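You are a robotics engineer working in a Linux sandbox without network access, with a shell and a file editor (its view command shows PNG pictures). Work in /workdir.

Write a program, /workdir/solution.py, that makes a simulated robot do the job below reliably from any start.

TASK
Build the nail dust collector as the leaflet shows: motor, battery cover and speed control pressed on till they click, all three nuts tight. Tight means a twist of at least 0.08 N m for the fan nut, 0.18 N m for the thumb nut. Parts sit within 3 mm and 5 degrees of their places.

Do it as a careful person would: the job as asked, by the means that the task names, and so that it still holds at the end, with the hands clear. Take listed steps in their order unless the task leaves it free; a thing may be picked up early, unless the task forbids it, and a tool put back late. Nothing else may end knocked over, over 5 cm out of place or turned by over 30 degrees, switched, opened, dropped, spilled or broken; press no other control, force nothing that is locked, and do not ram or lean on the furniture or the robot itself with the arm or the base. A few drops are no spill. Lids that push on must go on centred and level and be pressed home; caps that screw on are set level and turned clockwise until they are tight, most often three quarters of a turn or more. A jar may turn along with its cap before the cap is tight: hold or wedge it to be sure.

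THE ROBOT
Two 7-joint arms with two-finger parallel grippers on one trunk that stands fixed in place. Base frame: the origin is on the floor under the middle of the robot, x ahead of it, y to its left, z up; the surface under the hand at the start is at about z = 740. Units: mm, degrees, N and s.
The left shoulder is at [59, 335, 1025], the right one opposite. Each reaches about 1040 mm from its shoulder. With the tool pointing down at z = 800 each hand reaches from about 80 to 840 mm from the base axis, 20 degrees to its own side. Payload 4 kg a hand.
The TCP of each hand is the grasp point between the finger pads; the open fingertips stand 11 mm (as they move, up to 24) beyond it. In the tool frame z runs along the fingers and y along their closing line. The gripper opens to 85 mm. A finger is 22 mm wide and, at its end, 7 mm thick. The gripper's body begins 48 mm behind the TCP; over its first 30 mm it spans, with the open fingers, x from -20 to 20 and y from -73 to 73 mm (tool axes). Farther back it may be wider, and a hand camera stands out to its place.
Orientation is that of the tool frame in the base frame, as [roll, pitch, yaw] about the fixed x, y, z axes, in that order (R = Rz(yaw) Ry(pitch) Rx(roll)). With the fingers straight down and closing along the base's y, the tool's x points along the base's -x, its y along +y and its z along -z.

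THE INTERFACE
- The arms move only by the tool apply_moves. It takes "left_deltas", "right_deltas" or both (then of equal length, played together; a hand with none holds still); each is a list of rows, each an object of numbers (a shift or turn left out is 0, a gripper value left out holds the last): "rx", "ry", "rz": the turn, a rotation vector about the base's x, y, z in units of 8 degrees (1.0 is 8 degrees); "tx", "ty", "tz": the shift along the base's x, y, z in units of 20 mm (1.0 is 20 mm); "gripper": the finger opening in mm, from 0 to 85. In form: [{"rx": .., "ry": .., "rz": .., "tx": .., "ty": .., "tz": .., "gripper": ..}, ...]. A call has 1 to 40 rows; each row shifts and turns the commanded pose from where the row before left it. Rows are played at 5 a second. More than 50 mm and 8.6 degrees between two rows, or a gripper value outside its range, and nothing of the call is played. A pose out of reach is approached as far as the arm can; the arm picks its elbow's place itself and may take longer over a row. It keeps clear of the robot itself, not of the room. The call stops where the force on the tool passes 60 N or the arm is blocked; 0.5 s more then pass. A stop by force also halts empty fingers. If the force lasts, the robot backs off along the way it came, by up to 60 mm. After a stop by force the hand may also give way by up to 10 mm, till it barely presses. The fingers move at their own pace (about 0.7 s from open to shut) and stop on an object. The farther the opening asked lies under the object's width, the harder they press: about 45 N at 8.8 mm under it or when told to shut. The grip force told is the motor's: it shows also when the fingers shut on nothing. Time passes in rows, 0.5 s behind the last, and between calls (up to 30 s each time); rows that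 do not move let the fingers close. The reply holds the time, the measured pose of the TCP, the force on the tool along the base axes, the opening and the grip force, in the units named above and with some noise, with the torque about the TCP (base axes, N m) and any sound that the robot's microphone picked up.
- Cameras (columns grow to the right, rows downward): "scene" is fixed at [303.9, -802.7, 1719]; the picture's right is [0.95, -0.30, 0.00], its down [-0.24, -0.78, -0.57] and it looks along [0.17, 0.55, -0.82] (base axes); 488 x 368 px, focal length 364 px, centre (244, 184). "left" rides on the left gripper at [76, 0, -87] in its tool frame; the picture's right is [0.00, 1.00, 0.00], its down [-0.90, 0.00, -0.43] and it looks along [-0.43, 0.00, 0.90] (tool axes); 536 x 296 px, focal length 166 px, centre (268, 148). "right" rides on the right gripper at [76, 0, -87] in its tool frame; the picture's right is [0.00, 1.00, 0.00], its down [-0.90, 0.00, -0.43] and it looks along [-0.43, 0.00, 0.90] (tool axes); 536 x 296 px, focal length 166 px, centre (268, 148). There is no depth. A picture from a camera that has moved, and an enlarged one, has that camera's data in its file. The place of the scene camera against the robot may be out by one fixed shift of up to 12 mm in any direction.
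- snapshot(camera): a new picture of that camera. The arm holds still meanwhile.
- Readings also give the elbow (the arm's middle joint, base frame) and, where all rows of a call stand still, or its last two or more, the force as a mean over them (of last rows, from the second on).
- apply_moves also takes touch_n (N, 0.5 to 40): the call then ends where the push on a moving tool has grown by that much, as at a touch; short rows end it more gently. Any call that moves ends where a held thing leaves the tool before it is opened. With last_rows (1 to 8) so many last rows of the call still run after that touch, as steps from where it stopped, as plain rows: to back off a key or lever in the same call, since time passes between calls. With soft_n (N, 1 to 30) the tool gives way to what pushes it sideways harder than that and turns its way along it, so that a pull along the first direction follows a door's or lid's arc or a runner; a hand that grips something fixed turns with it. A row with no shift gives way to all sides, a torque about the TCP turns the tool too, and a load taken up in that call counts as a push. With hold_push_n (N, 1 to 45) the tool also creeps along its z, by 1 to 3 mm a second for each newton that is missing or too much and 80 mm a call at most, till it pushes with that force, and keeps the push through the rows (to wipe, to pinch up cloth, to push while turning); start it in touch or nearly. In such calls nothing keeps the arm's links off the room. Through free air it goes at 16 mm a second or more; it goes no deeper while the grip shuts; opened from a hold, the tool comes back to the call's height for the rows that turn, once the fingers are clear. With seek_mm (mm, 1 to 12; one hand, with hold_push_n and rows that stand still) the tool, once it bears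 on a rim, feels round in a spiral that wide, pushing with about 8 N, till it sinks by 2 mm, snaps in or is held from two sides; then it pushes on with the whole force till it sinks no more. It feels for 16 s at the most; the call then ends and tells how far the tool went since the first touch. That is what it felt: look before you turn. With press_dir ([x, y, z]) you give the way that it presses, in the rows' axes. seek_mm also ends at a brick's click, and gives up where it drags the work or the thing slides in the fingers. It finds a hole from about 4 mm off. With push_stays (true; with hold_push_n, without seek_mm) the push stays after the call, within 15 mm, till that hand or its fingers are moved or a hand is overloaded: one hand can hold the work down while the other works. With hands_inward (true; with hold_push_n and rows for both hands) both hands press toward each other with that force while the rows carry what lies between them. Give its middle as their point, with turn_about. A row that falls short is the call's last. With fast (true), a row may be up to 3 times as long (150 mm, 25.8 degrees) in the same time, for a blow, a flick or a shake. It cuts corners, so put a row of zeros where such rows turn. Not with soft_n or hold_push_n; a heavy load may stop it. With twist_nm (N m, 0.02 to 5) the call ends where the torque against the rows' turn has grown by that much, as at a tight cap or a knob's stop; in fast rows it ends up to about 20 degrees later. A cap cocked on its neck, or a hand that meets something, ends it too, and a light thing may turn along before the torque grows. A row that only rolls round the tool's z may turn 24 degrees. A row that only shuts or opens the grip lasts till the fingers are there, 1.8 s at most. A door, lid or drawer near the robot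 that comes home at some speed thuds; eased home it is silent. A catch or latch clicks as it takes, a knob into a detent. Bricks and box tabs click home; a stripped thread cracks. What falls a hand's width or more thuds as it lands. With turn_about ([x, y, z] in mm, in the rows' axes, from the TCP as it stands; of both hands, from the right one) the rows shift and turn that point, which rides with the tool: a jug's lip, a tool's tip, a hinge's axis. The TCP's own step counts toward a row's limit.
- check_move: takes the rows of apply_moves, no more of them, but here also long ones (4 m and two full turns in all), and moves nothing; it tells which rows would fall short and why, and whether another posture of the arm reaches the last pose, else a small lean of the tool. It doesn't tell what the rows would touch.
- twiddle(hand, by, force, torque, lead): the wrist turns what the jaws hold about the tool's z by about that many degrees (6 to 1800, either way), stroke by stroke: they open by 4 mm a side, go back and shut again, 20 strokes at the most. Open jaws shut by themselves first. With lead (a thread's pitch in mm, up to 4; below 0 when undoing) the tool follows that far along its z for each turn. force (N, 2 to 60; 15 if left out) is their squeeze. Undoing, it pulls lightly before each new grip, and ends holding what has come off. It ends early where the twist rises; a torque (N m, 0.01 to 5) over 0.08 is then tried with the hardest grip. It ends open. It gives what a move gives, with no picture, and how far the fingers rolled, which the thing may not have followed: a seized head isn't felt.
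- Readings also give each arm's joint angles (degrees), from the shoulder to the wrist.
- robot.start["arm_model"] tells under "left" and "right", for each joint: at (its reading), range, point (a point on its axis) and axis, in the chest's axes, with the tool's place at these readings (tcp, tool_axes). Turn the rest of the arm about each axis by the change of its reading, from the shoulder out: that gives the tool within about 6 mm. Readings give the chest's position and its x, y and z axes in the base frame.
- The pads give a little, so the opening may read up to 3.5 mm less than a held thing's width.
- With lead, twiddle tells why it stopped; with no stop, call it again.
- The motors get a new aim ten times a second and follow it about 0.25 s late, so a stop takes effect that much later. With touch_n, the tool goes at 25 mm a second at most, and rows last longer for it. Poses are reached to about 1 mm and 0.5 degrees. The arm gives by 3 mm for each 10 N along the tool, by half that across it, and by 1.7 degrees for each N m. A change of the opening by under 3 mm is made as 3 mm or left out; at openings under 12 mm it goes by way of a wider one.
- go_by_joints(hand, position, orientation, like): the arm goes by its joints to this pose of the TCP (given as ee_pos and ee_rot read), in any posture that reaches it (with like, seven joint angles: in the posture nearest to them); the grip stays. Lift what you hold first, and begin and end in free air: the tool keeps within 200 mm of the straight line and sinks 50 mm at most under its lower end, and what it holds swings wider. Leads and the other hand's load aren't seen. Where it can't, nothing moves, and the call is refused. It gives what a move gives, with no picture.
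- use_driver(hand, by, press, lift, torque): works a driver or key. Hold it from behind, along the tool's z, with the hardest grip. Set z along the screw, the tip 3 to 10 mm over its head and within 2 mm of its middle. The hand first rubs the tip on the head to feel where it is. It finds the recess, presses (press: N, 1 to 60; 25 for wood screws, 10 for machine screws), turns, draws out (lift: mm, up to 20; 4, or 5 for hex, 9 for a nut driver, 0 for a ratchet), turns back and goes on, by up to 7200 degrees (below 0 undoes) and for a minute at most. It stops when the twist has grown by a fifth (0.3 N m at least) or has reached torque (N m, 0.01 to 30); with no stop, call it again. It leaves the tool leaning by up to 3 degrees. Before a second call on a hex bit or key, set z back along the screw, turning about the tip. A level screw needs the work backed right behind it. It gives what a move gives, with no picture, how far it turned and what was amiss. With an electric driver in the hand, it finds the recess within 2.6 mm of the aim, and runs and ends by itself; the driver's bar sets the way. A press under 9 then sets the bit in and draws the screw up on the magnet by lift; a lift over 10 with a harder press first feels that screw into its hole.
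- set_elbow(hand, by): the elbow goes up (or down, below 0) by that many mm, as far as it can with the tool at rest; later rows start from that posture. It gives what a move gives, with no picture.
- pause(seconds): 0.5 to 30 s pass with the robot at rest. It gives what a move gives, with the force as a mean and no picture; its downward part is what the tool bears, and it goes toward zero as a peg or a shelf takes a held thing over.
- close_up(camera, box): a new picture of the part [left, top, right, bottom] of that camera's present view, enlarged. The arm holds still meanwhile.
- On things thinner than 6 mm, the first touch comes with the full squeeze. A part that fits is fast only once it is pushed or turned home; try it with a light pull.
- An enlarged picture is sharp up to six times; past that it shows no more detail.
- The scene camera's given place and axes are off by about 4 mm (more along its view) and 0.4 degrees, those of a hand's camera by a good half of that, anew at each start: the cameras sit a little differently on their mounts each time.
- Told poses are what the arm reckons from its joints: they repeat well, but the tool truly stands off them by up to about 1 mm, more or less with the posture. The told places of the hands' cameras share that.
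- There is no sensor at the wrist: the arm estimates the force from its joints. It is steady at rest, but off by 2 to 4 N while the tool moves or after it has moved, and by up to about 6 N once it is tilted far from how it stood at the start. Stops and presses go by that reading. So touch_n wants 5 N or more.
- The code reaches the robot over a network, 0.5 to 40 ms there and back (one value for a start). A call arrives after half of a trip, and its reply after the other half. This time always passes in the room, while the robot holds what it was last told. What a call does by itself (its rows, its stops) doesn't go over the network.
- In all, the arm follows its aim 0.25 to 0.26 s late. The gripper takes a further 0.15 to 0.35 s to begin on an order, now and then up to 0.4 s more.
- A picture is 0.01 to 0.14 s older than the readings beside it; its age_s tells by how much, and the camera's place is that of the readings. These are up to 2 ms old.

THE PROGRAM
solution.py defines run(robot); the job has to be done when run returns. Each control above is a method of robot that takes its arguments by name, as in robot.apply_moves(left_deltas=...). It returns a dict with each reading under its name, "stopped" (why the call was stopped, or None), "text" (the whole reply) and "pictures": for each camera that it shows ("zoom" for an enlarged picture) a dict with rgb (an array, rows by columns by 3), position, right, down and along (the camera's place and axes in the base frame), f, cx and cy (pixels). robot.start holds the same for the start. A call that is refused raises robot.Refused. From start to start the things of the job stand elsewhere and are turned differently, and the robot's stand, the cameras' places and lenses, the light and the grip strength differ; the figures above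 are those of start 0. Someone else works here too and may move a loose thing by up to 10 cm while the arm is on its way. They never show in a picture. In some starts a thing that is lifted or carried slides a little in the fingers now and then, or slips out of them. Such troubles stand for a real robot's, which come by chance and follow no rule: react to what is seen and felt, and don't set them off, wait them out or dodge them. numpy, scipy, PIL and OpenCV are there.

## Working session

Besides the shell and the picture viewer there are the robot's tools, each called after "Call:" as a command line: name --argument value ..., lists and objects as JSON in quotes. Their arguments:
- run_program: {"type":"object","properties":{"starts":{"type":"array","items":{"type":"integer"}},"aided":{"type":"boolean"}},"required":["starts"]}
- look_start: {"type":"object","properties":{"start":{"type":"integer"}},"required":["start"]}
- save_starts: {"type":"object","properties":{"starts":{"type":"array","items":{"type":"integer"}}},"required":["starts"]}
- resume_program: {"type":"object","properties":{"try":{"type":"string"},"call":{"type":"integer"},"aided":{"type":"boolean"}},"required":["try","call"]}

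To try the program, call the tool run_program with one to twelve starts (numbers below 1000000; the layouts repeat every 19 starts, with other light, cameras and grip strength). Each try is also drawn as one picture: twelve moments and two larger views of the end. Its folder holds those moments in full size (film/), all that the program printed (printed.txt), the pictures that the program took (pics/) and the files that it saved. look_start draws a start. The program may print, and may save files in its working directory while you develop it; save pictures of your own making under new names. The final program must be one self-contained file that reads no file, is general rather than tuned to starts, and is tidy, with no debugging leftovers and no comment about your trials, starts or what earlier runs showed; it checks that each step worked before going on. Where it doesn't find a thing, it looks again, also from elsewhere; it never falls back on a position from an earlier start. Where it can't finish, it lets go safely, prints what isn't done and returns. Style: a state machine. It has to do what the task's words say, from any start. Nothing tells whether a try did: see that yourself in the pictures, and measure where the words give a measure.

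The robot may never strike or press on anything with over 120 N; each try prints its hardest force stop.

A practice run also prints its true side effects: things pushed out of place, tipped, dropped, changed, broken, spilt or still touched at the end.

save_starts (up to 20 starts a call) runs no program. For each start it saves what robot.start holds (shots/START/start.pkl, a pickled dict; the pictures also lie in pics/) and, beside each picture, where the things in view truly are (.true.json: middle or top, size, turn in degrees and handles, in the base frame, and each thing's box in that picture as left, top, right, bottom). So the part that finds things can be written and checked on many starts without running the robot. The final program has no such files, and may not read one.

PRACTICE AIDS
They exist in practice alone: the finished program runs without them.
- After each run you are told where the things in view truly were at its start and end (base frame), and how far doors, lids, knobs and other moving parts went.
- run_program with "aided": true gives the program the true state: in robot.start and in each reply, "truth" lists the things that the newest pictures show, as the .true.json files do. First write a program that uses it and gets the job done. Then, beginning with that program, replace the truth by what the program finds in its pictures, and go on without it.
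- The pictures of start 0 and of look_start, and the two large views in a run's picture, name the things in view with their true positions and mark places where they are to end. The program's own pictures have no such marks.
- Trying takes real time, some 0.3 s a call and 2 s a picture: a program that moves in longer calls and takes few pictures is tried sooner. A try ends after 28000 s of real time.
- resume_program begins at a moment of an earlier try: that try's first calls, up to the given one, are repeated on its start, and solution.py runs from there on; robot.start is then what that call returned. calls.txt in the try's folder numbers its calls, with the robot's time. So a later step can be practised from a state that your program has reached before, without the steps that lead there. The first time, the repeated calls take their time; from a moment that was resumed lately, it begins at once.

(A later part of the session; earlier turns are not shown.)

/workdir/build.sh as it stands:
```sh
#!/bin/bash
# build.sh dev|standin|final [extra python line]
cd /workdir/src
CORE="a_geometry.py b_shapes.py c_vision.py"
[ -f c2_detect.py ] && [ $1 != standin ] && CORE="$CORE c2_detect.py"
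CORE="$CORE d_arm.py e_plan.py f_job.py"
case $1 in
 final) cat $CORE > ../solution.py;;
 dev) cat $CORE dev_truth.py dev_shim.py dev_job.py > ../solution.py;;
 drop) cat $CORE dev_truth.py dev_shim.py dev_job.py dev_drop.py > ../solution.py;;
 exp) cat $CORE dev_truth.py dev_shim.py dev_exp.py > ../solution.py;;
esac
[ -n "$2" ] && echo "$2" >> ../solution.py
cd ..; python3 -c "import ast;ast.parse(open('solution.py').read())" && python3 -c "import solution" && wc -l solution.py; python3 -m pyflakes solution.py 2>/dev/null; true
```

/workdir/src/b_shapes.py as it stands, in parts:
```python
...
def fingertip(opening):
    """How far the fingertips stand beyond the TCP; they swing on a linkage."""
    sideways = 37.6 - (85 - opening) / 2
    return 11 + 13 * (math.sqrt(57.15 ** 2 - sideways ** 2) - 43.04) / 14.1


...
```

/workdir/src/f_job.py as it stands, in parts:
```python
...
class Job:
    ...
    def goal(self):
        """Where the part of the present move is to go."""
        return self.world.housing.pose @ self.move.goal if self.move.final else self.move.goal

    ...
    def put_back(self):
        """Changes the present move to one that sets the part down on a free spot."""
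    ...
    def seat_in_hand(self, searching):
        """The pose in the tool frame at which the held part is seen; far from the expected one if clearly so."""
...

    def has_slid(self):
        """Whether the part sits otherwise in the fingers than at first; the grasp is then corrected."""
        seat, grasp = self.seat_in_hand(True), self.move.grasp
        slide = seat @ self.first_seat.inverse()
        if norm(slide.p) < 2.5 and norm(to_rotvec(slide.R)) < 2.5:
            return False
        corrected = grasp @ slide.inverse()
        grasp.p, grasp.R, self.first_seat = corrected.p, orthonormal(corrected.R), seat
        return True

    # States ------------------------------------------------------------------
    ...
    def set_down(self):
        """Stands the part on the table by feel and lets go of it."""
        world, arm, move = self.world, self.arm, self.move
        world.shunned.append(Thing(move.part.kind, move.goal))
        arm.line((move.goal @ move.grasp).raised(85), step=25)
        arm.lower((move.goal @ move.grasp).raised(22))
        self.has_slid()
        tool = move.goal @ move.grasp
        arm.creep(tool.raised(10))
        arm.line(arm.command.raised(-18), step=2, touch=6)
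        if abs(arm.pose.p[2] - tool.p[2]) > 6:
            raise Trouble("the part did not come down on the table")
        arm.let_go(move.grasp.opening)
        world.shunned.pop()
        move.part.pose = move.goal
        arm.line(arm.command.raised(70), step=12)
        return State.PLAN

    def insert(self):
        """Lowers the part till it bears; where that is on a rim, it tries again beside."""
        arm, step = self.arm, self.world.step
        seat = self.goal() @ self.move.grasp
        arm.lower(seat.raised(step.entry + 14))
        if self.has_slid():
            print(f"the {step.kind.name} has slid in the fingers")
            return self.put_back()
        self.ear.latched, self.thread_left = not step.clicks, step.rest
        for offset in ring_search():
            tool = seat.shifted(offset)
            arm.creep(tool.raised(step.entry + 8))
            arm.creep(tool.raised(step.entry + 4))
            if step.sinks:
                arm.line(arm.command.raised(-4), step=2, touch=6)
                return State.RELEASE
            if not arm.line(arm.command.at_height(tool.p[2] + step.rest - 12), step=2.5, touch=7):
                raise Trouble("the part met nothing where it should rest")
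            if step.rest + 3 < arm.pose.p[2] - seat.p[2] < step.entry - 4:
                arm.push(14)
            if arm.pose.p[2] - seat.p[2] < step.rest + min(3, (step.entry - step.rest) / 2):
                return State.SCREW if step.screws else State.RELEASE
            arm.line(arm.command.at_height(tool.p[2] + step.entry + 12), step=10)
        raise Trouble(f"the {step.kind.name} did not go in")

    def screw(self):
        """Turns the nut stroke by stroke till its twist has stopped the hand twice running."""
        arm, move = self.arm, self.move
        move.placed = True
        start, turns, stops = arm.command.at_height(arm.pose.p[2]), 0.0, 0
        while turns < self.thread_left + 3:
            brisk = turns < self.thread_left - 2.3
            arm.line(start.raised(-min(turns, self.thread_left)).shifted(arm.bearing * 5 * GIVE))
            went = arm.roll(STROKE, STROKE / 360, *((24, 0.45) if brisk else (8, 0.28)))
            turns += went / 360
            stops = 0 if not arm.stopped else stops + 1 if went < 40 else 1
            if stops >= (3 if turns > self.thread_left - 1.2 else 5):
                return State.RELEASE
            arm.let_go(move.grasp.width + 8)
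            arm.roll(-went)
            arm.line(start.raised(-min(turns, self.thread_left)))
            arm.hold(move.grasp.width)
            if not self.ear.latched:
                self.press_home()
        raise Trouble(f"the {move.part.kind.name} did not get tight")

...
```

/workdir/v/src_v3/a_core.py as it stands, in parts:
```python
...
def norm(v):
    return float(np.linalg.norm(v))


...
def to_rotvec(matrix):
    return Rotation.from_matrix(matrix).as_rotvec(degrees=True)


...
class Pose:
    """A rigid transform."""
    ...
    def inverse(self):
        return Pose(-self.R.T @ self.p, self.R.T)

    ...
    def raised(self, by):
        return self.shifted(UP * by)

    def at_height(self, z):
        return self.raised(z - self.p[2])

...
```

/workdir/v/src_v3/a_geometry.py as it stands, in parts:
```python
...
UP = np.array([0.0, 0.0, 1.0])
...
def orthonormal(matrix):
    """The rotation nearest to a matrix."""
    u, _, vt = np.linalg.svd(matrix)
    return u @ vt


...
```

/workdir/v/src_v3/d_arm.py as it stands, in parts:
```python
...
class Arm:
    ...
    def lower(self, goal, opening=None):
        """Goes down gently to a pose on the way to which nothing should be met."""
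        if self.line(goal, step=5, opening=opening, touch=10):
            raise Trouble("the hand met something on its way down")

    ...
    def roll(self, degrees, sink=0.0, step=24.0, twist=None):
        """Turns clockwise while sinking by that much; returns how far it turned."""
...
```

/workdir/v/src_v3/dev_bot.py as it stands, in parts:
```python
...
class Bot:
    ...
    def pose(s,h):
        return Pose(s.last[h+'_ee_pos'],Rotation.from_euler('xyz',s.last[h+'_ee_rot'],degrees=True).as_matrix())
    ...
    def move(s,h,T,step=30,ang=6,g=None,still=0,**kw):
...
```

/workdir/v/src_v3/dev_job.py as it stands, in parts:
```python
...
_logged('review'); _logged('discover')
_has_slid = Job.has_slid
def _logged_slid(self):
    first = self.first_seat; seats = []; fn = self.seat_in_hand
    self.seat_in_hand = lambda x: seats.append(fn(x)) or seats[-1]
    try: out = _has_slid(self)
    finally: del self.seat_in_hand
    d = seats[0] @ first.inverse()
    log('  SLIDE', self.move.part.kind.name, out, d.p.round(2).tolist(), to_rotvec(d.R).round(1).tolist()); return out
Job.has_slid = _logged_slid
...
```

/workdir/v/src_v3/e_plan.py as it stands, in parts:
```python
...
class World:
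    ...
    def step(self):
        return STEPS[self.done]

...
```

```bash
cd /workdir && cat dv.py sh.py src/dev_drop.py; cat lg.sh; ls -la runs/027_start*/shots.pks | awk '{print $5, $9}'; df -h . | tail -1
```

```text
import sys, pickle, glob, json, time, numpy as np, cv2
from mont import mont
for _f in ('a_geometry','b_shapes','c_vision'):
    exec(compile(open(f'/workdir/src/{_f}.py').read(),_f,'exec'))
import os
if os.path.exists('/workdir/src/c2_detect.py'): exec(compile(open('/workdir/src/c2_detect.py').read(),'c2','exec'))
np.set_printoptions(precision=2,suppress=True,linewidth=170)
exec(open('/workdir/src/dev_truth.py').read())
def load(run):
    S=pickle.load(open(f'/workdir/runs/{run}/shots.pkl','rb'))
    L={'left':Lens(),'right':Lens()}
    S=[s for s in S if s['hand']!='scene']
    for s in S: s['v']=View(s['pic'],L[s['hand']],s['pos'],s['width'])
    return S,L
def draw(v,body,others=(),scale=2,im=None,reach=.8):
    if im is None: im=cv2.resize(v.rgb,None,fx=scale,fy=scale,interpolation=cv2.INTER_CUBIC)
    f=Profiles(v,body,others,2)
    if len(f.points):
        o,c=f.nearest(reach)
        for p,oo,cc in zip((v.project(f.points)+.5)*scale-.5,o,c):
            cv2.circle(im,tuple(np.round(p*8).astype(int).tolist()),9,(0,255,0) if cc>.5 and abs(oo)<max(.6,f.pixel) else (255,0,0) if cc>.5 else (0,128,255),-1,cv2.LINE_AA,3)
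    return im
def text(im,t):
    cv2.putText(im,t,(4,18),0,.6,(255,255,0),1,cv2.LINE_AA); return im
def loads(run,own=True):
    S=[]; L={'left':Lens(),'right':Lens()}
    with open(f'/workdir/runs/{run}/shots.pks','rb') as f:
        while True:
            try: s=pickle.load(f)
            except EOFError: break
            s['pic']['rgb']=cv2.imdecode(np.frombuffer(s['pic']['rgb'],np.uint8),1)
            s['v']=View(s['pic'],L[s['hand']],s['pos'],s['width']); S.append(s)
            if own: L[s['hand']].mount=Pose(*s['mount'])
    return S,L
# sh.py cols scale run:n,n,n ...  -> v/a.png with the recorded fits drawn
from dv import *
KINDS={k.name:k for k in (HOUSING,RACK,LEAFLET,MOTOR,FAN,FAN_NUT,BATTERY,COVER,KNOB,FILTER,GRILLE,THUMB_NUT,PAD)}
def pks(path):
    out=[]
    if not os.path.exists(path): return out
    with open(path,'rb') as f:
        while True:
            try: out.append(pickle.load(f))
            except EOFError: return out
def shot(s):
    pic=dict(s['pic']); pic['rgb']=cv2.imdecode(np.frombuffer(pic['rgb'],np.uint8),1)
    L=Lens(); L.mount=Pose(*s['mount']); L.hand=s['hand']; v=View(pic,L,s['pos'],s['width']); v.n=s['n']; v.truth=s['truth']; v.tag=s['tag']; return v
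if __name__=='__main__':
    ims=[]
    for a in sys.argv[3:]:
        run,ns=a.split(':'); S=pks(f'runs/{run}/shots.pks'); F={f['n']:f for f in pks(f'runs/{run}/fits.pks')}
        for n in ns.split(','):
            raw=n.endswith('r'); n=int(n.rstrip('r')); v=shot(S[n]); f=F.get(n); sc=296/v.rgb.shape[0]
            im=cv2.resize(v.rgb,None,fx=sc,fy=sc,interpolation=cv2.INTER_AREA)
            if f and not raw: im=draw(v,Body(KINDS[f['kind']].shape,Pose(*f['out'])),[Body(KINDS[k].shape,Pose(p,R)) for k,p,R in f['others']],sc,im)
            ims.append(text(im,'%s v%d %s %s'%(run[4:],n,v.tag,'%.2f'%f['support'] if f else '')))
    mont(ims,'v/a.png',int(sys.argv[1]),float(sys.argv[2]))


# ---- dev: drop experiment ----
import random
def run(robot):
    r = Proxy(robot); job = Job(r); world = job.world
    rng = random.Random(int(os.getcwd().split('start')[-1]) + 1000)
    state = State.SURVEY
    while state is not State.PLAN: state = getattr(job, state.name.lower())()
    def truth_all():
        o = r.snapshot(camera='scene'); T = list(o['truth']); T += r.snapshot(camera=job.arm.name)['truth']
        return list({(t['name'], tuple(t['centre'])): t for t in T}.values())
    World.things = lambda self, but=None: [t for t in self.known + self.fallen if t is not but]
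    world.fallen = []
    for index in range(len(STEPS)):
        world.done = index; job.tries = 0; world.lost_at = None
        for attempt in range(4):
            try:
                if not world.first(world.step.kind): break
                job.move = plan_move(world, job.arms, job.arm)
                if job.move is None: break
                job.employ(job.move.arm); move, arm = job.move, job.arm
                if job.approach() is not State.GRASP or job.grasp() is not State.CARRY: continue
                if not move.final and rng.random() < 0.6:
                    job.carry(); job.set_down(); continue
                before = truth_all(); u = rng.uniform(0.0, 1.05)
                hang = max(25.0, norm(move.grasp.p)); arm.rise(ABOVE_ALL + hang)
                goal = (job.goal() @ move.grasp).at_height(ABOVE_ALL + hang); a = arm.command
                turn = to_rotvec(goal.R @ a.R.T) * (not move.final)
                n = max(2, math.ceil(norm(goal.p - a.p) / 28), math.ceil(norm(turn) / 6)); k = min(n, max(0, round(u * n) - 1))
                row = dict(zip(('tx', 'ty', 'tz', 'rx', 'ry', 'rz'), map(float, [*((goal.p - a.p) / n / 20), *(turn / n / 8)])))
                rows = [dict(row) for _ in range(n)] + [dict(STILL), dict(STILL)]; rows[k]['gripper'] = move.grasp.width + 5.0
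                arm.held_width = None
                arm._play(rows[:40], Pose(goal.p, from_rotvec(turn) @ a.R)); at = arm.pose.p
                r.pause(seconds=3)
                job.park(arm); after = truth_all()
                def changed(A, B): return [t for t in A if not any(s['name'] == t['name'] and norm(vec(*s['centre']) - t['centre']) < 3 and abs(s['tilt'] - t['tilt']) < 5 for s in B)]
                new = changed(after, before); H = world.housing.pose.inverse()
                log('DROP', move.part.kind.name, 'u %.2f' % u, 'from', H(a.p)[:2].round().tolist(), '|', *['%s %s z%s t%d;' % (t['name'], H(vec(*t['centre']))[:2].round().astype(int).tolist(), [int(z - TABLE) for z in t['foot_top_z']], t['tilt']) for t in new])
                world.known.remove(move.part)
                mine = [t for t in new if NAMES.get(t['name']) is move.part.kind]
                if mine:
                    t = min(mine, key=lambda t: norm(vec(*t['centre']) - at)); c = vec(*t['centre'])
                    DEV['tag'] = 'drop %d' % index; DEV['extra'] = dict(target=t, known=[(x.kind.name, x.pose.p, x.pose.R) for x in world.things()])
                    job.employ(min(job.arms, key=lambda arm: norm(arm.kinematics.shoulder[:2] - c[:2]))); arm = job.arm; arm.grip(85)
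                    job.move = None; R = tool_down(0, 11)
                    job.travel(arm, Pose(vec(*c[:2], SURVEY_HEIGHT) - R @ CAMERA.p, R)); arm.overview()
                    for turn in (-120, 0, 120):
                        R = tool_down(arm.kinematics.azimuth(c) + turn); tool = Pose(vec(*c[:2], ABOVE_ALL + 30) - 15 * R[:, 0], R)
                        job.travel(arm, arm.kinematics.within_reach(tool, c) or tool)
                        arm.look(level(ring(move.part.shape.radius + 10, 8, c[:2]), c[2]), 10)
                    DEV['extra'] = None
                    world.fallen.append(Thing(move.part.kind, true_pose(t)))
                for t in new:
                    for x in list(world.loose):
                        if NAMES.get(t['name']) is x.kind and t not in mine and norm(x.pose.p[:2] - t['centre'][:2]) < 60 and t['tilt'] > 10:
                            world.known.remove(x); world.fallen.append(Thing(x.kind, true_pose(t)))
                break
            except Trouble as e:
                log('!! TROUBLE', e)
                try:
                    if job.arm.held_width: job.arm.grip(85)
                    job.arm.rise(ABOVE_ALL + 25)
                except Trouble: pass
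            except Exception:
                log(traceback.format_exc()); break
    log('END')
#!/bin/bash
# lg.sh run [from-pattern] [n]
f=/workdir/runs/$1/log.txt
if [ -n "$2" ]; then awk -v p="$2" 'f||$0~p{f=1;print}' $f | head -${3:-60}; else cat $f; fi | cut -c1-${W:-220}
33915117 runs/027_start0/shots.pks
28888179 runs/027_start12/shots.pks
32130591 runs/027_start13/shots.pks
33986595 runs/027_start14/shots.pks
33085160 runs/027_start15/shots.pks
30628826 runs/027_start16/shots.pks
18815598 runs/027_start18/shots.pks
15695590 runs/027_start3/shots.pks
35820015 runs/027_start8/shots.pks
13824228 runs/027_start9/shots.pks
/dev/vda        252G  3.8G   78G   5% /
```

```bash
cd /workdir && python3 - <<'E'
import re
p='src/f_job.py'; s=open(p).read()
s=s.replace('''    def has_slid(self):
        """Whether the part sits otherwise in the fingers than at first; the grasp is then corrected."""
        seat, grasp = self.seat_in_hand(True), self.move.grasp
        slide = seat @ self.first_seat.inverse()
        if norm(slide.p) < 2.5 and norm(to_rotvec(slide.R)) < 2.5:
            return False
        corrected = grasp @ slide.inverse()
        grasp.p, grasp.R, self.first_seat = corrected.p, orthonormal(corrected.R), seat
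        return True
''','''    def follow_slide(self):
        """Corrects the grasp if the part has slid in the fingers; returns by how much it has turned."""
        seat, grasp = self.seat_in_hand(True), self.move.grasp
        slide = seat @ self.first_seat.inverse()
        turn = norm(to_rotvec(slide.R))
        if turn < 2.5:
            slide = Pose(grasp.R.T @ self.goal().R.T @ UP * (self.arm.pose.R @ slide.p)[2])
        if norm(slide.p) > 2 or turn >= 2.5:
            print(f"the {self.move.part.kind.name} has slid in the fingers")
            corrected = grasp @ slide.inverse()
            grasp.p, grasp.R, self.first_seat = corrected.p, orthonormal(corrected.R), seat
        return turn
''')
s=s.replace('''        self.has_slid()
        tool = move.goal''','''        self.follow_slide()
        tool = move.goal''')
s=s.replace('''        seat = self.goal() @ self.move.grasp
        arm.lower(seat.raised(step.entry + 14))
        if self.has_slid():
            print(f"the {step.kind.name} has slid in the fingers")
            return self.put_back()
''','''        arm.lower((self.goal() @ self.move.grasp).raised(step.entry + 16))
        if self.follow_slide() >= 2.5:
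            return self.put_back()
        seat = self.goal() @ self.move.grasp
''')
s=s.replace('''        start, turns, stops = arm.command.at_height(arm.pose.p[2]), 0.0, 0
''','''        start, turns, stops = arm.command.at_height(arm.pose.p[2]), 0.0, 0
        shallow = move.grasp.p[2] - move.part.kind.tips - fingertip(move.grasp.width)
''')
s=s.replace('''            arm.roll(-went)
''','''            arm.roll(-went)
            if shallow > 1.5:
                start, shallow = start.raised(-shallow), 0.0
''')
open(p,'w').write(s)
p='src/dev_job.py'; s=open(p).read()
s=s.replace("Job.has_slid","Job.follow_slide").replace("self.move.part.kind.name, out,","self.move.part.kind.name, 'True' if out >= 2.5 or abs(d.p[2]) > 2 else 'False',")
open(p,'w').write(s)
E
./build.sh dev
```

```text
1974 solution.py
```

```bash
cd /workdir && python3 - <<'E'
p='src/f_job.py'; s=open(p).read()
s=s.replace('''            slide = Pose(grasp.R.T @ self.goal().R.T @ UP * (self.arm.pose.R @ slide.p)[2])
        if norm(slide.p) > 2 or turn >= 2.5:''','''            slide = Pose(slide.p * (np.abs(slide.p) > 1.5))
        if norm(slide.p) > 2.3 or turn >= 2.5:''')
open(p,'w').write(s)
E
./build.sh dev
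```

```text
1974 solution.py
```

Call:
run_program --starts '[19,22,23,27,28,31,32,33,34,35,36,37]' --aided true

```text
start 19: the program ran to its end; ended at 1311 s after 820 calls; force stops 0; side effects: none; picture: runs/028_start19/film.png
truly, at the start (base frame, mm): fan wheel middle [488.0, 206.0, 748.0], turned -98.0 degrees; battery middle [667.0, -492.0, 772.0], turned -144.0 degrees; battery middle [727.0, -326.0, 772.0], turned 129.0 degrees; battery middle [706.0, -244.0, 772.0], turned -23.0 degrees; pleated filter middle [440.0, -329.0, 752.0], turned -86.0 degrees; pleated filter middle [546.0, -444.0, 752.0], turned -82.0 degrees; top grille middle [686.0, 168.0, 748.0], turned -127.0 degrees; wrist pad middle [447.0, -537.0, 755.0], turned -171.0 degrees; fan motor middle [722.0, -36.0, 758.0], turned -83.0 degrees; fan nut middle [401.0, 95.0, 746.0], turned 82.0 degrees; battery cover middle [661.0, -658.0, 756.0], turned 134.0 degrees; speed control middle [369.0, -189.0, 748.0], turned -146.0 degrees; thumb nut middle [510.0, 10.0, 746.0], turned 77.0 degrees; thumb nut middle [432.0, -92.0, 746.0], turned 42.0 degrees; collector housing middle [565.0, -151.0, 788.0], turned -90.0 degrees; battery rack middle [655.0, -360.0, 751.0], turned -90.0 degrees
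truly, at the end (base frame, mm): fan wheel middle [590.0, -116.0, 772.0], turned -126.0 degrees; battery middle [613.0, -240.0, 777.0], turned 129.0 degrees; battery middle [590.0, -240.0, 777.0], turned -23.0 degrees; pleated filter middle [589.0, -151.0, 809.0], turned 90.0 degrees; pleated filter middle [590.0, -81.0, 809.0], turned 90.0 degrees; top grille middle [590.0, -116.0, 831.0], turned 90.0 degrees; wrist pad middle [489.0, -116.0, 807.0], turned -90.0 degrees; fan motor middle [590.0, -116.0, 768.0], turned -80.0 degrees; fan nut middle [590.0, -116.0, 787.0], turned -161.0 degrees; battery cover middle [614.0, -240.0, 799.0], turned 90.0 degrees; speed control middle [543.0, -240.0, 790.0], turned -175.0 degrees; thumb nut middle [590.0, -194.0, 832.0], turned 113.0 degrees; thumb nut middle [590.0, -38.0, 832.0], turned 126.0 degrees
grasp: the fan motor was not where it had been seen
the fan motor is in
the fan wheel is in
the fan nut is in
the battery is in
the battery is in
the battery is in
the battery cover is in
the speed control is in
the filter is in
the filter is in
the grille is in
the thumb nut is in
the thumb nut is in
the wrist pad is in
The dust collector is built.

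start 22: the program ran to its end; ended at 1283 s after 808 calls; force stops 0; side effects: none; picture: runs/028_start22/film.png
truly, at the start (base frame, mm): fan wheel middle [377.0, 382.0, 748.0], turned -32.0 degrees; battery middle [379.0, -35.0, 772.0], turned 166.0 degrees; battery middle [679.0, 99.0, 772.0], turned -27.0 degrees; battery middle [637.0, -140.0, 772.0], turned -168.0 degrees; pleated filter middle [366.0, -208.0, 752.0], turned 84.0 degrees; pleated filter middle [445.0, -335.0, 752.0], turned -97.0 degrees; top grille middle [589.0, 277.0, 748.0], turned -70.0 degrees; wrist pad middle [575.0, -515.0, 755.0], turned 17.0 degrees; fan motor middle [325.0, -54.0, 758.0], turned -31.0 degrees; fan nut middle [323.0, -121.0, 746.0], turned 65.0 degrees; battery cover middle [624.0, -391.0, 756.0], turned -46.0 degrees; speed control middle [367.0, 28.0, 748.0], turned -46.0 degrees; thumb nut middle [273.0, -116.0, 746.0], turned -99.0 degrees; thumb nut middle [399.0, 157.0, 746.0], turned 69.0 degrees; collector housing middle [515.0, -1.0, 788.0], turned -90.0 degrees; battery rack middle [628.0, -210.0, 751.0], turned -88.0 degrees
truly, at the end (base frame, mm): fan wheel middle [540.0, 35.0, 772.0], turned -142.0 degrees; battery middle [588.0, -89.0, 777.0], turned 176.0 degrees; battery middle [540.0, -89.0, 777.0], turned -12.0 degrees; battery middle [565.0, -89.0, 777.0], turned -122.0 degrees; pleated filter middle [540.0, 0.0, 809.0], turned 90.0 degrees; pleated filter middle [541.0, 69.0, 809.0], turned -91.0 degrees; top grille middle [541.0, 34.0, 831.0], turned -90.0 degrees; wrist pad middle [439.0, 35.0, 807.0], turned 90.0 degrees; fan motor middle [540.0, 34.0, 768.0], turned -47.0 degrees; fan nut middle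 [540.0, 34.0, 787.0], turned -153.0 degrees; battery cover middle [564.0, -90.0, 799.0], turned -91.0 degrees; speed control middle [493.0, -89.0, 790.0], turned -61.0 degrees; thumb nut middle [540.0, -44.0, 832.0], turned 9.0 degrees; thumb nut middle [541.0, 112.0, 832.0], turned -156.0 degrees
the fan motor is in
the fan wheel is in
the fan nut is in
the battery has slid in the fingers
the battery is in
the battery is in
plan: there was no room to take the battery
the battery is in
the battery cover is in
the speed control is in
the filter is in
carry: the part slipped out of the fingers
the filter is in
the grille has slid in the fingers
the grille is in
the thumb nut is in
the thumb nut is in
the wrist pad is in
The dust collector is built.

start 23: the program ran to its end; ended at 1753 s after 1149 calls; force stops 0; side effects: none; picture: runs/028_start23/film.png
truly, at the start (base frame, mm): fan wheel middle [457.0, 165.0, 748.0], turned 153.0 degrees; battery middle [680.0, -474.0, 772.0], turned 121.0 degrees; battery middle [479.0, -270.0, 772.0], turned -107.0 degrees; battery middle [741.0, -112.0, 772.0], turned -154.0 degrees; pleated filter middle [596.0, -451.0, 752.0], turned 172.0 degrees; pleated filter middle [460.0, -484.0, 752.0], turned 179.0 degrees; top grille middle [664.0, 182.0, 748.0], turned 4.0 degrees; wrist pad middle [602.0, -623.0, 755.0], turned 66.0 degrees; fan motor middle [771.0, -52.0, 758.0], turned -109.0 degrees; fan nut middle [468.0, -70.0, 746.0], turned 109.0 degrees; battery cover middle [764.0, -503.0, 756.0], turned 89.0 degrees; speed control middle [424.0, -273.0, 748.0], turned -47.0 degrees; thumb nut middle [631.0, -345.0, 746.0], turned -101.0 degrees; thumb nut middle [418.0, -82.0, 746.0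], turned -175.0 degrees; collector housing middle [615.0, -151.0, 788.0], turned -90.0 degrees; battery rack middle [705.0, -360.0, 751.0], turned -90.0 degrees
truly, at the end (base frame, mm): fan wheel middle [641.0, -114.0, 772.0], turned -61.0 degrees; battery middle [687.0, -238.0, 777.0], turned 151.0 degrees; battery middle [664.0, -238.0, 777.0], turned -121.0 degrees; battery middle [639.0, -237.0, 777.0], turned -154.0 degrees; pleated filter middle [640.0, -79.0, 809.0], turned -90.0 degrees; pleated filter middle [640.0, -148.0, 809.0], turned -90.0 degrees; top grille middle [641.0, -113.0, 831.0], turned 90.0 degrees; wrist pad middle [602.0, -623.0, 755.0], turned 66.0 degrees; fan nut middle [640.0, -114.0, 787.0], turned 27.0 degrees; battery cover middle [664.0, -238.0, 799.0], turned 89.0 degrees; speed control middle [593.0, -237.0, 790.0], turned -62.0 degrees; thumb nut middle [641.0, -35.0, 832.0], turned 39.0 degrees; thumb nut middle [641.0, -191.0, 832.0], turned 80.0 degrees
the fan motor has slid in the fingers
the fan motor is in
the fan wheel is in
the fan nut is in
the battery is in
the battery is in
the battery is in
the battery cover is in
the speed control is in
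the filter is in
the filter is in
the grille is in
the thumb nut is in
carry: the part slipped out of the fingers
insert: the thumb nut did not go in
the thumb nut has slid in the fingers
screw: the thumb nut did not get tight
grasp: the thumb nut was not where it had been seen
survey: the thumb nut was not found
Not done: thumb nut, wrist pad (the thumb nut was not found).

start 27: the program ran to its end; ended at 816 s after 483 calls; force stops 0; side effects: none; picture: runs/028_start27/film.png
truly, at the start (base frame, mm): fan wheel middle [408.0, 311.0, 748.0], turned 113.0 degrees; battery middle [683.0, 12.0, 772.0], turned 120.0 degrees; battery middle [681.0, -32.0, 772.0], turned 59.0 degrees; battery middle [352.0, -149.0, 772.0], turned -55.0 degrees; pleated filter middle [457.0, -146.0, 752.0], turned -63.0 degrees; pleated filter middle [462.0, -278.0, 752.0], turned -95.0 degrees; top grille middle [599.0, 314.0, 748.0], turned 99.0 degrees; wrist pad middle [423.0, -418.0, 755.0], turned -93.0 degrees; fan motor middle [334.0, -8.0, 758.0], turned -1.0 degrees; fan nut middle [313.0, 62.0, 746.0], turned 24.0 degrees; battery cover middle [609.0, -292.0, 756.0], turned -61.0 degrees; speed control middle [300.0, -105.0, 748.0], turned 153.0 degrees; thumb nut middle [303.0, 325.0, 746.0], turned -175.0 degrees; thumb nut middle [345.0, 137.0, 746.0], turned -153.0 degrees; collector housing middle [515.0, 49.0, 788.0], turned -90.0 degrees; battery rack middle [605.0, -160.0, 751.0], turned -90.0 degrees
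truly, at the end (base frame, mm): fan wheel middle [408.0, 311.0, 748.0], turned 113.0 degrees; battery middle [683.0, 12.0, 772.0], turned 120.0 degrees; battery middle [681.0, -32.0, 772.0], turned 59.0 degrees; battery middle [352.0, -149.0, 772.0], turned -55.0 degrees; pleated filter middle [457.0, -146.0, 752.0], turned -63.0 degrees; pleated filter middle [462.0, -278.0, 752.0], turned -95.0 degrees; top grille middle [599.0, 314.0, 748.0], turned 99.0 degrees; wrist pad middle [423.0, -418.0, 755.0], turned -93.0 degrees; fan motor middle [334.0, -8.0, 758.0], turned -1.0 degrees; fan nut middle [313.0, 62.0, 746.0], turned 24.0 degrees; battery cover middle [609.0, -292.0, 756.0], turned -61.0 degrees; speed control middle [300.0, -105.0, 748.0], turned 153.0 degrees; thumb nut middle [303.0, 325.0, 746.0], turned -175.0 degrees; thumb nut middle [345.0, 137.0, 746.0], turned -153.0 degrees
calibrate: the housing looked different from different sides
calibrate: the housing looked different from different sides
calibrate: the housing looked different from different sides
calibrate: the housing looked different from different sides
calibrate: the housing looked different from different sides
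calibrate: the housing looked different from different sides
calibrate: the housing looked different from different sides
calibrate: the housing looked different from different sides
calibrate: the housing looked different from different sides
calibrate: the housing looked different from different sides
calibrate: the housing looked different from different sides
calibrate: the housing looked different from different sides
calibrate: the housing looked different from different sides
Not done: fan motor, fan wheel, fan nut, battery, battery, battery, battery cover, speed control, filter, filter, grille, thumb nut, thumb nut, wrist pad (the housing looked different from different sides).

start 28: the program ran to its end; ended at 660 s after 403 calls; force stops 0; side effects: none; picture: runs/028_start28/film.png
truly, at the start (base frame, mm): fan wheel middle [488.0, 194.0, 748.0], turned -109.0 degrees; battery middle [660.0, -295.0, 772.0], turned -110.0 degrees; battery middle [348.0, -132.0, 772.0], turned -178.0 degrees; battery middle [655.0, -338.0, 772.0], turned -37.0 degrees; pleated filter middle [431.0, -356.0, 752.0], turned -91.0 degrees; pleated filter middle [508.0, -483.0, 752.0], turned -97.0 degrees; top grille middle [674.0, 148.0, 748.0], turned 105.0 degrees; wrist pad middle [497.0, -662.0, 755.0], turned 27.0 degrees; fan motor middle [435.0, 20.0, 758.0], turned -92.0 degrees; fan nut middle [319.0, -15.0, 746.0], turned -113.0 degrees; battery cover middle [313.0, -430.0, 756.0], turned 2.0 degrees; speed control middle [317.0, -293.0, 748.0], turned -145.0 degrees; thumb nut middle [307.0, 192.0, 746.0], turned 19.0 degrees; thumb nut middle [377.0, -225.0, 746.0], turned -85.0 degrees; collector housing middle [515.0, -151.0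, 788.0], turned -90.0 degrees; battery rack middle [605.0, -360.0, 751.0], turned -90.0 degrees
truly, at the end (base frame, mm): fan wheel middle [541.0, -115.0, 774.0], turned -76.0 degrees; battery middle [660.0, -295.0, 772.0], turned -110.0 degrees; battery middle [348.0, -132.0, 772.0], turned -178.0 degrees; battery middle [655.0, -338.0, 772.0], turned -37.0 degrees; pleated filter middle [431.0, -356.0, 752.0], turned -91.0 degrees; pleated filter middle [508.0, -483.0, 752.0], turned -97.0 degrees; top grille middle [674.0, 148.0, 748.0], turned 105.0 degrees; wrist pad middle [497.0, -662.0, 755.0], turned 27.0 degrees; fan motor middle [541.0, -116.0, 769.0], turned -68.0 degrees; fan nut middle [541.0, -116.0, 789.0], turned 171.0 degrees; battery cover middle [313.0, -430.0, 756.0], turned 2.0 degrees; speed control middle [317.0, -293.0, 748.0], turned -145.0 degrees; thumb nut middle [307.0, 192.0, 746.0], turned 19.0 degrees; thumb nut middle [377.0, -225.0, 746.0], turned -85.0 degrees; battery rack middle [605.0, -360.0, 751.0], turned -90.0 degrees
the fan motor is in
the fan wheel is in
screw: the hand ran into something
resume: the housing was not where it had been
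survey: the fan nut was not found
survey: the fan nut was not found
Not done: fan nut, battery, battery, battery, battery cover, speed control, filter, filter, grille, thumb nut, thumb nut, wrist pad (the fan nut was not found).

start 31: the program ran to its end; ended at 1274 s after 777 calls; force stops 0; side effects: none; picture: runs/028_start31/film.png
truly, at the start (base frame, mm): fan wheel middle [416.0, 69.0, 748.0], turned -45.0 degrees; battery middle [405.0, -252.0, 772.0], turned 114.0 degrees; battery middle [700.0, -242.0, 772.0], turned -76.0 degrees; battery middle [539.0, -554.0, 772.0], turned 84.0 degrees; pleated filter middle [436.0, -346.0, 752.0], turned -81.0 degrees; pleated filter middle [501.0, -464.0, 752.0], turned -82.0 degrees; top grille middle [696.0, 128.0, 748.0], turned 178.0 degrees; wrist pad middle [613.0, -647.0, 755.0], turned 160.0 degrees; fan motor middle [491.0, 239.0, 758.0], turned 128.0 degrees; fan nut middle [429.0, -103.0, 746.0], turned 116.0 degrees; battery cover middle [655.0, -504.0, 756.0], turned -127.0 degrees; speed control middle [385.0, -496.0, 748.0], turned -122.0 degrees; thumb nut middle [523.0, 40.0, 746.0], turned -173.0 degrees; thumb nut middle [556.0, -329.0, 746.0], turned 37.0 degrees; collector housing middle [565.0, -151.0, 788.0], turned -90.0 degrees; battery rack middle [655.0, -360.0, 751.0], turned -90.0 degrees
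truly, at the end (base frame, mm): fan wheel middle [590.0, -115.0, 772.0], turned -62.0 degrees; battery middle [590.0, -239.0, 777.0], turned 99.0 degrees; battery middle [614.0, -239.0, 777.0], turned -77.0 degrees; battery middle [638.0, -239.0, 777.0], turned 129.0 degrees; pleated filter middle [590.0, -150.0, 809.0], turned 90.0 degrees; pleated filter middle [590.0, -81.0, 809.0], turned 90.0 degrees; top grille middle [590.0, -116.0, 831.0], turned 90.0 degrees; wrist pad middle [489.0, -115.0, 807.0], turned -90.0 degrees; fan motor middle [590.0, -116.0, 768.0], turned -104.0 degrees; fan nut middle [590.0, -116.0, 787.0], turned -147.0 degrees; battery cover middle [614.0, -239.0, 799.0], turned -89.0 degrees; speed control middle [543.0, -239.0, 790.0], turned -91.0 degrees; thumb nut middle [590.0, -37.0, 832.0], turned -39.0 degrees; thumb nut middle [590.0, -193.0, 832.0], turned -113.0 degrees
the fan motor is in
the fan wheel is in
the fan nut is in
the battery is in
the battery is in
the battery is in
the battery cover is in
the speed control is in
carry: the part slipped out of the fingers
the filter is in
grasp: the filter was not where it had been seen
the filter is in
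the grille has slid in the fingers
the grille is in
the thumb nut is in
the thumb nut is in
the wrist pad is in
The dust collector is built.

start 32: the program ran to its end; ended at 3063 s after 1588 calls; force stops 0; side effects: dc nut is still touched; picture: runs/028_start32/film.png
truly, at the start (base frame, mm): fan wheel middle [391.0, 344.0, 748.0], turned 144.0 degrees; battery middle [677.0, -9.0, 772.0], turned -113.0 degrees; battery middle [550.0, -291.0, 772.0], turned 177.0 degrees; battery middle [343.0, -91.0, 772.0], turned 105.0 degrees; pleated filter middle [433.0, -259.0, 752.0], turned -86.0 degrees; pleated filter middle [440.0, -355.0, 752.0], turned -90.0 degrees; top grille middle [598.0, 330.0, 748.0], turned 34.0 degrees; wrist pad middle [469.0, -488.0, 755.0], turned -54.0 degrees; fan motor middle [582.0, 177.0, 758.0], turned -64.0 degrees; fan nut middle [316.0, 50.0, 746.0], turned -15.0 degrees; battery cover middle [641.0, -403.0, 756.0], turned 12.0 degrees; speed control middle [330.0, -32.0, 748.0], turned 134.0 degrees; thumb nut middle [653.0, -78.0, 746.0], turned 51.0 degrees; thumb nut middle [292.0, -326.0, 746.0], turned -79.0 degrees; collector housing middle [515.0, -51.0, 788.0], turned -90.0 degrees; battery rack middle [605.0, -260.0, 751.0], turned -90.0 degrees
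truly, at the end (base frame, mm): fan wheel middle [539.0, -15.0, 773.0], turned 84.0 degrees; battery middle [587.0, -139.0, 777.0], turned -127.0 degrees; battery middle [539.0, -139.0, 777.0], turned 177.0 degrees; battery middle [562.0, -139.0, 777.0], turned 168.0 degrees; pleated filter middle [539.0, -50.0, 809.0], turned -90.0 degrees; pleated filter middle [539.0, 20.0, 809.0], turned 90.0 degrees; top grille middle [539.0, -15.0, 831.0], turned -90.0 degrees; wrist pad middle [469.0, -488.0, 755.0], turned -54.0 degrees; fan motor middle [539.0, -15.0, 768.0], turned -66.0 degrees; fan nut middle [539.0, -15.0, 787.0], turned -50.0 degrees; battery cover middle [563.0, -139.0, 799.0], turned 90.0 degrees; speed control middle [492.0, -139.0, 790.0], turned 89.0 degrees; thumb nut middle [300.0, 480.0, 976.0], turned 143.0 degrees; thumb nut middle [292.0, -326.0, 746.0], turned -79.0 degrees
grasp: the fan motor was not where it had been seen
the fan motor is in
the fan wheel is in
the fan nut is in
the battery is in
the battery is in
the battery is in
the battery cover is in
the speed control is in
the filter is in
the filter has slid in the fingers
the filter is in
carry: the part slipped out of the fingers
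the grille is in
carry: the part slipped out of the fingers
screw: the thumb nut did not get tight
screw: the thumb nut did not get tight
screw: the thumb nut did not get tight
screw: the thumb nut did not get tight
screw: the thumb nut did not get tight
screw: the thumb nut did not get tight
screw: the thumb nut did not get tight
screw: the thumb nut did not get tight
screw: the thumb nut did not get tight
screw: the thumb nut did not get tight
screw: the thumb nut did not get tight
screw: the thumb nut did not get tight
screw: the thumb nut did not get tight
screw: the thumb nut did not get tight
screw: the thumb nut did not get tight
screw: the thumb nut did not get tight
screw: the thumb nut did not get tight
screw: the thumb nut did not get tight
screw: the thumb nut did not get tight
screw: the thumb nut did not get tight
Not done: thumb nut, thumb nut, wrist pad (dev time limit).

start 33: the program ran to its end; ended at 1516 s after 885 calls; force stops 0; side effects: none; picture: runs/028_start33/film.png
truly, at the start (base frame, mm): fan wheel middle [542.0, 396.0, 748.0], turned 121.0 degrees; battery middle [405.0, -191.0, 772.0], turned -112.0 degrees; battery middle [440.0, -49.0, 772.0], turned 34.0 degrees; battery middle [645.0, -269.0, 772.0], turned 32.0 degrees; pleated filter middle [502.0, -205.0, 752.0], turned -87.0 degrees; pleated filter middle [530.0, -309.0, 752.0], turned -86.0 degrees; top grille middle [768.0, 337.0, 748.0], turned -129.0 degrees; wrist pad middle [580.0, -444.0, 755.0], turned -50.0 degrees; fan motor middle [416.0, 166.0, 758.0], turned 111.0 degrees; fan nut middle [774.0, -67.0, 746.0], turned 78.0 degrees; battery cover middle [797.0, -344.0, 756.0], turned -69.0 degrees; speed control middle [497.0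, 168.0, 748.0], turned 117.0 degrees; thumb nut middle [617.0, 157.0, 746.0], turned -31.0 degrees; thumb nut middle [650.0, -169.0, 746.0], turned -96.0 degrees; collector housing middle [615.0, -1.0, 788.0], turned -90.0 degrees; battery rack middle [705.0, -210.0, 751.0], turned -90.0 degrees
truly, at the end (base frame, mm): fan wheel middle [640.0, 34.0, 773.0], turned -14.0 degrees; battery middle [640.0, -90.0, 777.0], turned -142.0 degrees; battery middle [664.0, -90.0, 777.0], turned 5.0 degrees; battery middle [687.0, -91.0, 777.0], turned 47.0 degrees; pleated filter middle [640.0, 68.0, 809.0], turned -90.0 degrees; pleated filter middle [640.0, -1.0, 809.0], turned 90.0 degrees; top grille middle [640.0, 34.0, 831.0], turned 90.0 degrees; wrist pad middle [580.0, -444.0, 755.0], turned -50.0 degrees; fan motor middle [640.0, 34.0, 768.0], turned -88.0 degrees; battery cover middle [664.0, -90.0, 799.0], turned -90.0 degrees; speed control middle [593.0, -90.0, 790.0], turned 27.0 degrees; thumb nut middle [617.0, 157.0, 746.0], turned -31.0 degrees; thumb nut middle [650.0, -169.0, 746.0], turned -96.0 degrees
the fan motor is in
the fan wheel is in
screw: the hand ran into something
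screw: the hand ran into something
screw: the hand ran into something
screw: the hand ran into something
screw: the hand ran into something
screw: the hand ran into something
screw: the hand ran into something
screw: the hand ran into something
screw: the hand ran into something
the fan nut is in
the battery is in
the battery is in
the battery is in
the battery cover is in
the speed control is in
the filter is in
the filter is in
the grille is in
grasp: the thumb nut was not where it had been seen
grasp: the thumb nut was not where it had been seen
grasp: the thumb nut was not where it had been seen
grasp: the thumb nut was not where it had been seen
grasp: the thumb nut was not where it had been seen
grasp: the thumb nut was not where it had been seen
grasp: the thumb nut was not where it had been seen
grasp: the thumb nut was not where it had been seen
Not done: thumb nut, thumb nut, wrist pad (the thumb nut was not where it had been seen).

start 34: the program ran to its end; ended at 1213 s after 772 calls; force stops 0; side effects: none; picture: runs/028_start34/film.png
truly, at the start (base frame, mm): fan wheel middle [370.0, 352.0, 748.0], turned -76.0 degrees; battery middle [508.0, -259.0, 772.0], turned 172.0 degrees; battery middle [522.0, 162.0, 772.0], turned -3.0 degrees; battery middle [652.0, -317.0, 772.0], turned -61.0 degrees; pleated filter middle [399.0, -187.0, 752.0], turned -93.0 degrees; pleated filter middle [296.0, -403.0, 752.0], turned 2.0 degrees; top grille middle [575.0, 363.0, 748.0], turned 149.0 degrees; wrist pad middle [503.0, -457.0, 755.0], turned -176.0 degrees; fan motor middle [309.0, 175.0, 758.0], turned -69.0 degrees; fan nut middle [351.0, 241.0, 746.0], turned -125.0 degrees; battery cover middle [415.0, -313.0,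 756.0], turned 97.0 degrees; speed control middle [326.0, -104.0, 748.0], turned 178.0 degrees; thumb nut middle [573.0, 195.0, 746.0], turned 157.0 degrees; thumb nut middle [306.0, -3.0, 746.0], turned 66.0 degrees; collector housing middle [465.0, -1.0, 788.0], turned -90.0 degrees; battery rack middle [555.0, -210.0, 751.0], turned -90.0 degrees
truly, at the end (base frame, mm): fan wheel middle [491.0, 35.0, 772.0], turned -129.0 degrees; battery middle [539.0, -90.0, 777.0], turned 43.0 degrees; pleated filter middle [491.0, 69.0, 808.0], turned -90.0 degrees; pleated filter middle [491.0, 0.0, 809.0], turned 90.0 degrees; top grille middle [491.0, 34.0, 831.0], turned 90.0 degrees; wrist pad middle [389.0, 34.0, 807.0], turned -90.0 degrees; fan motor middle [490.0, 34.0, 768.0], turned 91.0 degrees; fan nut middle [490.0, 34.0, 787.0], turned -15.0 degrees; battery cover middle [515.0, -90.0, 799.0], turned 90.0 degrees; speed control middle [444.0, -90.0, 790.0], turned -107.0 degrees; thumb nut middle [491.0, -44.0, 832.0], turned -152.0 degrees; thumb nut middle [490.0, 112.0, 832.0], turned -171.0 degrees; battery rack middle [555.0, -210.0, 751.0], turned -90.0 degrees
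the fan motor is in
the fan wheel is in
the fan nut is in
the battery is in
the battery is in
the battery is in
the battery cover is in
the speed control is in
the filter is in
the filter is in
the grille is in
the thumb nut is in
the thumb nut is in
the wrist pad is in
The dust collector is built.

start 35: the program ran to its end; ended at 1188 s after 750 calls; force stops 0; side effects: none; picture: runs/028_start35/film.png
truly, at the start (base frame, mm): fan wheel middle [362.0, 295.0, 748.0], turned 96.0 degrees; battery middle [324.0, -58.0, 772.0], turned -74.0 degrees; battery middle [680.0, -34.0, 772.0], turned -25.0 degrees; battery middle [343.0, -147.0, 772.0], turned 90.0 degrees; pleated filter middle [461.0, -273.0, 752.0], turned -153.0 degrees; pleated filter middle [329.0, -277.0, 752.0], turned -161.0 degrees; top grille middle [604.0, 169.0, 748.0], turned 4.0 degrees; wrist pad middle [544.0, -537.0, 755.0], turned -50.0 degrees; fan motor middle [360.0, 114.0, 758.0], turned -138.0 degrees; fan nut middle [660.0, 14.0, 746.0], turned -50.0 degrees; battery cover middle [698.0, -379.0, 756.0], turned -108.0 degrees; speed control middle [380.0, -93.0, 748.0], turned -158.0 degrees; thumb nut middle [332.0, 34.0, 746.0], turned -24.0 degrees; thumb nut middle [384.0, -2.0, 746.0], turned -140.0 degrees; collector housing middle [515.0, -51.0, 788.0], turned -90.0 degrees; battery rack middle [605.0, -260.0, 751.0], turned -90.0 degrees
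truly, at the end (base frame, mm): fan wheel middle [540.0, -15.0, 772.0], turned 5.0 degrees; battery middle [587.0, -140.0, 777.0], turned -59.0 degrees; battery middle [564.0, -140.0, 777.0], turned -54.0 degrees; battery middle [540.0, -139.0, 777.0], turned 61.0 degrees; pleated filter middle [540.0, 18.0, 809.0], turned -90.0 degrees; pleated filter middle [540.0, -51.0, 809.0], turned -90.0 degrees; top grille middle [540.0, -15.0, 831.0], turned -91.0 degrees; wrist pad middle [439.0, -15.0, 807.0], turned 90.0 degrees; fan motor middle [540.0, -16.0, 768.0], turned -28.0 degrees; battery cover middle [564.0, -140.0, 799.0], turned -90.0 degrees; speed control middle [493.0, -140.0, 790.0], turned -157.0 degrees; thumb nut middle [540.0, 62.0, 832.0], turned 112.0 degrees; thumb nut middle [540.0, -94.0, 832.0], turned -59.0 degrees
the fan motor is in
the fan wheel is in
the fan nut is in
the battery is in
the battery is in
the battery is in
the battery cover is in
the speed control is in
the filter is in
the filter is in
the grille is in
the thumb nut is in
the thumb nut is in
the wrist pad is in
The dust collector is built.

start 36: the program ran to its end; ended at 726 s after 447 calls; force stops 0; side effects: none; picture: runs/028_start36/film.png
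truly, at the start (base frame, mm): fan wheel middle [496.0, 357.0, 748.0], turned -149.0 degrees; battery middle [643.0, -235.0, 772.0], turned -131.0 degrees; battery middle [427.0, -140.0, 772.0], turned -118.0 degrees; battery middle [797.0, 134.0, 772.0], turned -105.0 degrees; pleated filter middle [570.0, -397.0, 752.0], turned 11.0 degrees; pleated filter middle [540.0, -255.0, 752.0], turned -90.0 degrees; top grille middle [694.0, 318.0, 748.0], turned 166.0 degrees; wrist pad middle [420.0, -247.0, 755.0], turned -77.0 degrees; fan motor middle [475.0, 71.0, 758.0], turned -69.0 degrees; fan nut middle [378.0, 296.0, 746.0], turned 10.0 degrees; battery cover middle [593.0, -161.0, 756.0], turned 135.0 degrees; speed control middle [440.0, 223.0, 748.0], turned 100.0 degrees; thumb nut middle [478.0, -31.0, 746.0], turned -98.0 degrees; thumb nut middle [419.0, -17.0, 746.0], turned -152.0 degrees; collector housing middle [615.0, 49.0, 788.0], turned -90.0 degrees
truly, at the end (base frame, mm): fan wheel middle [640.0, 85.0, 773.0], turned 30.0 degrees; battery middle [664.0, -40.0, 777.0], turned -145.0 degrees; battery middle [688.0, -40.0, 777.0], turned -117.0 degrees; battery middle [625.0, 191.0, 749.0], turned -74.0 degrees; pleated filter middle [570.0, -397.0, 752.0], turned 11.0 degrees; pleated filter middle [540.0, -255.0, 752.0], turned -90.0 degrees; top grille middle [694.0, 318.0, 748.0], turned 166.0 degrees; wrist pad middle [420.0, -247.0, 755.0], turned -77.0 degrees; fan motor middle [640.0, 84.0, 768.0], turned -135.0 degrees; fan nut middle [640.0, 84.0, 787.0], turned 105.0 degrees; battery cover middle [593.0, -161.0, 756.0], turned 135.0 degrees; speed control middle [441.0, 221.0, 748.0], turned 98.0 degrees; thumb nut middle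 [478.0, -31.0, 746.0], turned -98.0 degrees; thumb nut middle [419.0, -17.0, 746.0], turned -152.0 degrees
the fan motor is in
the fan wheel is in
the fan nut is in
the battery is in
the battery is in
carry: the part slipped out of the fingers
plan: there was no room to take the battery
plan: there was no room to take the battery
plan: there was no room to take the battery
plan: there was no room to take the battery
plan: there was no room to take the battery
plan: there was no room to take the battery
plan: there was no room to take the battery
Not done: battery, battery cover, speed control, filter, filter, grille, thumb nut, thumb nut, wrist pad (there was no room to take the battery).

start 37: the program ran to its end; ended at 1284 s after 790 calls; force stops 0; side effects: none; picture: runs/028_start37/film.png
truly, at the start (base frame, mm): fan wheel middle [486.0, 381.0, 748.0], turned 66.0 degrees; battery middle [719.0, -310.0, 772.0], turned -16.0 degrees; battery middle [773.0, -125.0, 772.0], turned -159.0 degrees; battery middle [485.0, -404.0, 772.0], turned -86.0 degrees; pleated filter middle [482.0, -141.0, 752.0], turned -91.0 degrees; pleated filter middle [541.0, -251.0, 752.0], turned -72.0 degrees; top grille middle [691.0, 313.0, 748.0], turned 67.0 degrees; wrist pad middle [566.0, -354.0, 755.0], turned -2.0 degrees; fan motor middle [417.0, 59.0, 758.0], turned 52.0 degrees; fan nut middle [536.0, 206.0, 746.0], turned -158.0 degrees; battery cover middle [422.0, -310.0, 756.0], turned 162.0 degrees; speed control middle [480.0, 6.0, 748.0], turned -135.0 degrees; thumb nut middle [445.0, 276.0, 746.0], turned -108.0 degrees; thumb nut middle [419.0, 206.0, 746.0], turned -81.0 degrees; collector housing middle [615.0, 49.0,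 788.0], turned -90.0 degrees; battery rack middle [705.0, -160.0, 751.0], turned -90.0 degrees
truly, at the end (base frame, mm): fan wheel middle [639.0, 86.0, 772.0], turned -11.0 degrees; battery middle [688.0, -39.0, 777.0], turned 15.0 degrees; battery middle [641.0, -39.0, 777.0], turned -173.0 degrees; pleated filter middle [640.0, 121.0, 809.0], turned -90.0 degrees; pleated filter middle [640.0, 51.0, 809.0], turned 90.0 degrees; top grille middle [640.0, 86.0, 831.0], turned -90.0 degrees; wrist pad middle [539.0, 85.0, 807.0], turned 90.0 degrees; fan motor middle [640.0, 85.0, 768.0], turned -175.0 degrees; fan nut middle [640.0, 85.0, 787.0], turned 47.0 degrees; battery cover middle [664.0, -39.0, 799.0], turned 90.0 degrees; speed control middle [593.0, -39.0, 790.0], turned -135.0 degrees; thumb nut middle [640.0, 163.0, 832.0], turned -3.0 degrees; thumb nut middle [640.0, 7.0, 832.0], turned 27.0 degrees
the fan motor is in
the fan wheel is in
the fan nut is in
the battery is in
the battery is in
the battery is in
the battery cover is in
the speed control is in
the filter is in
the filter is in
the grille is in
the thumb nut is in
the thumb nut is in
the wrist pad is in
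The dust collector is built.
```

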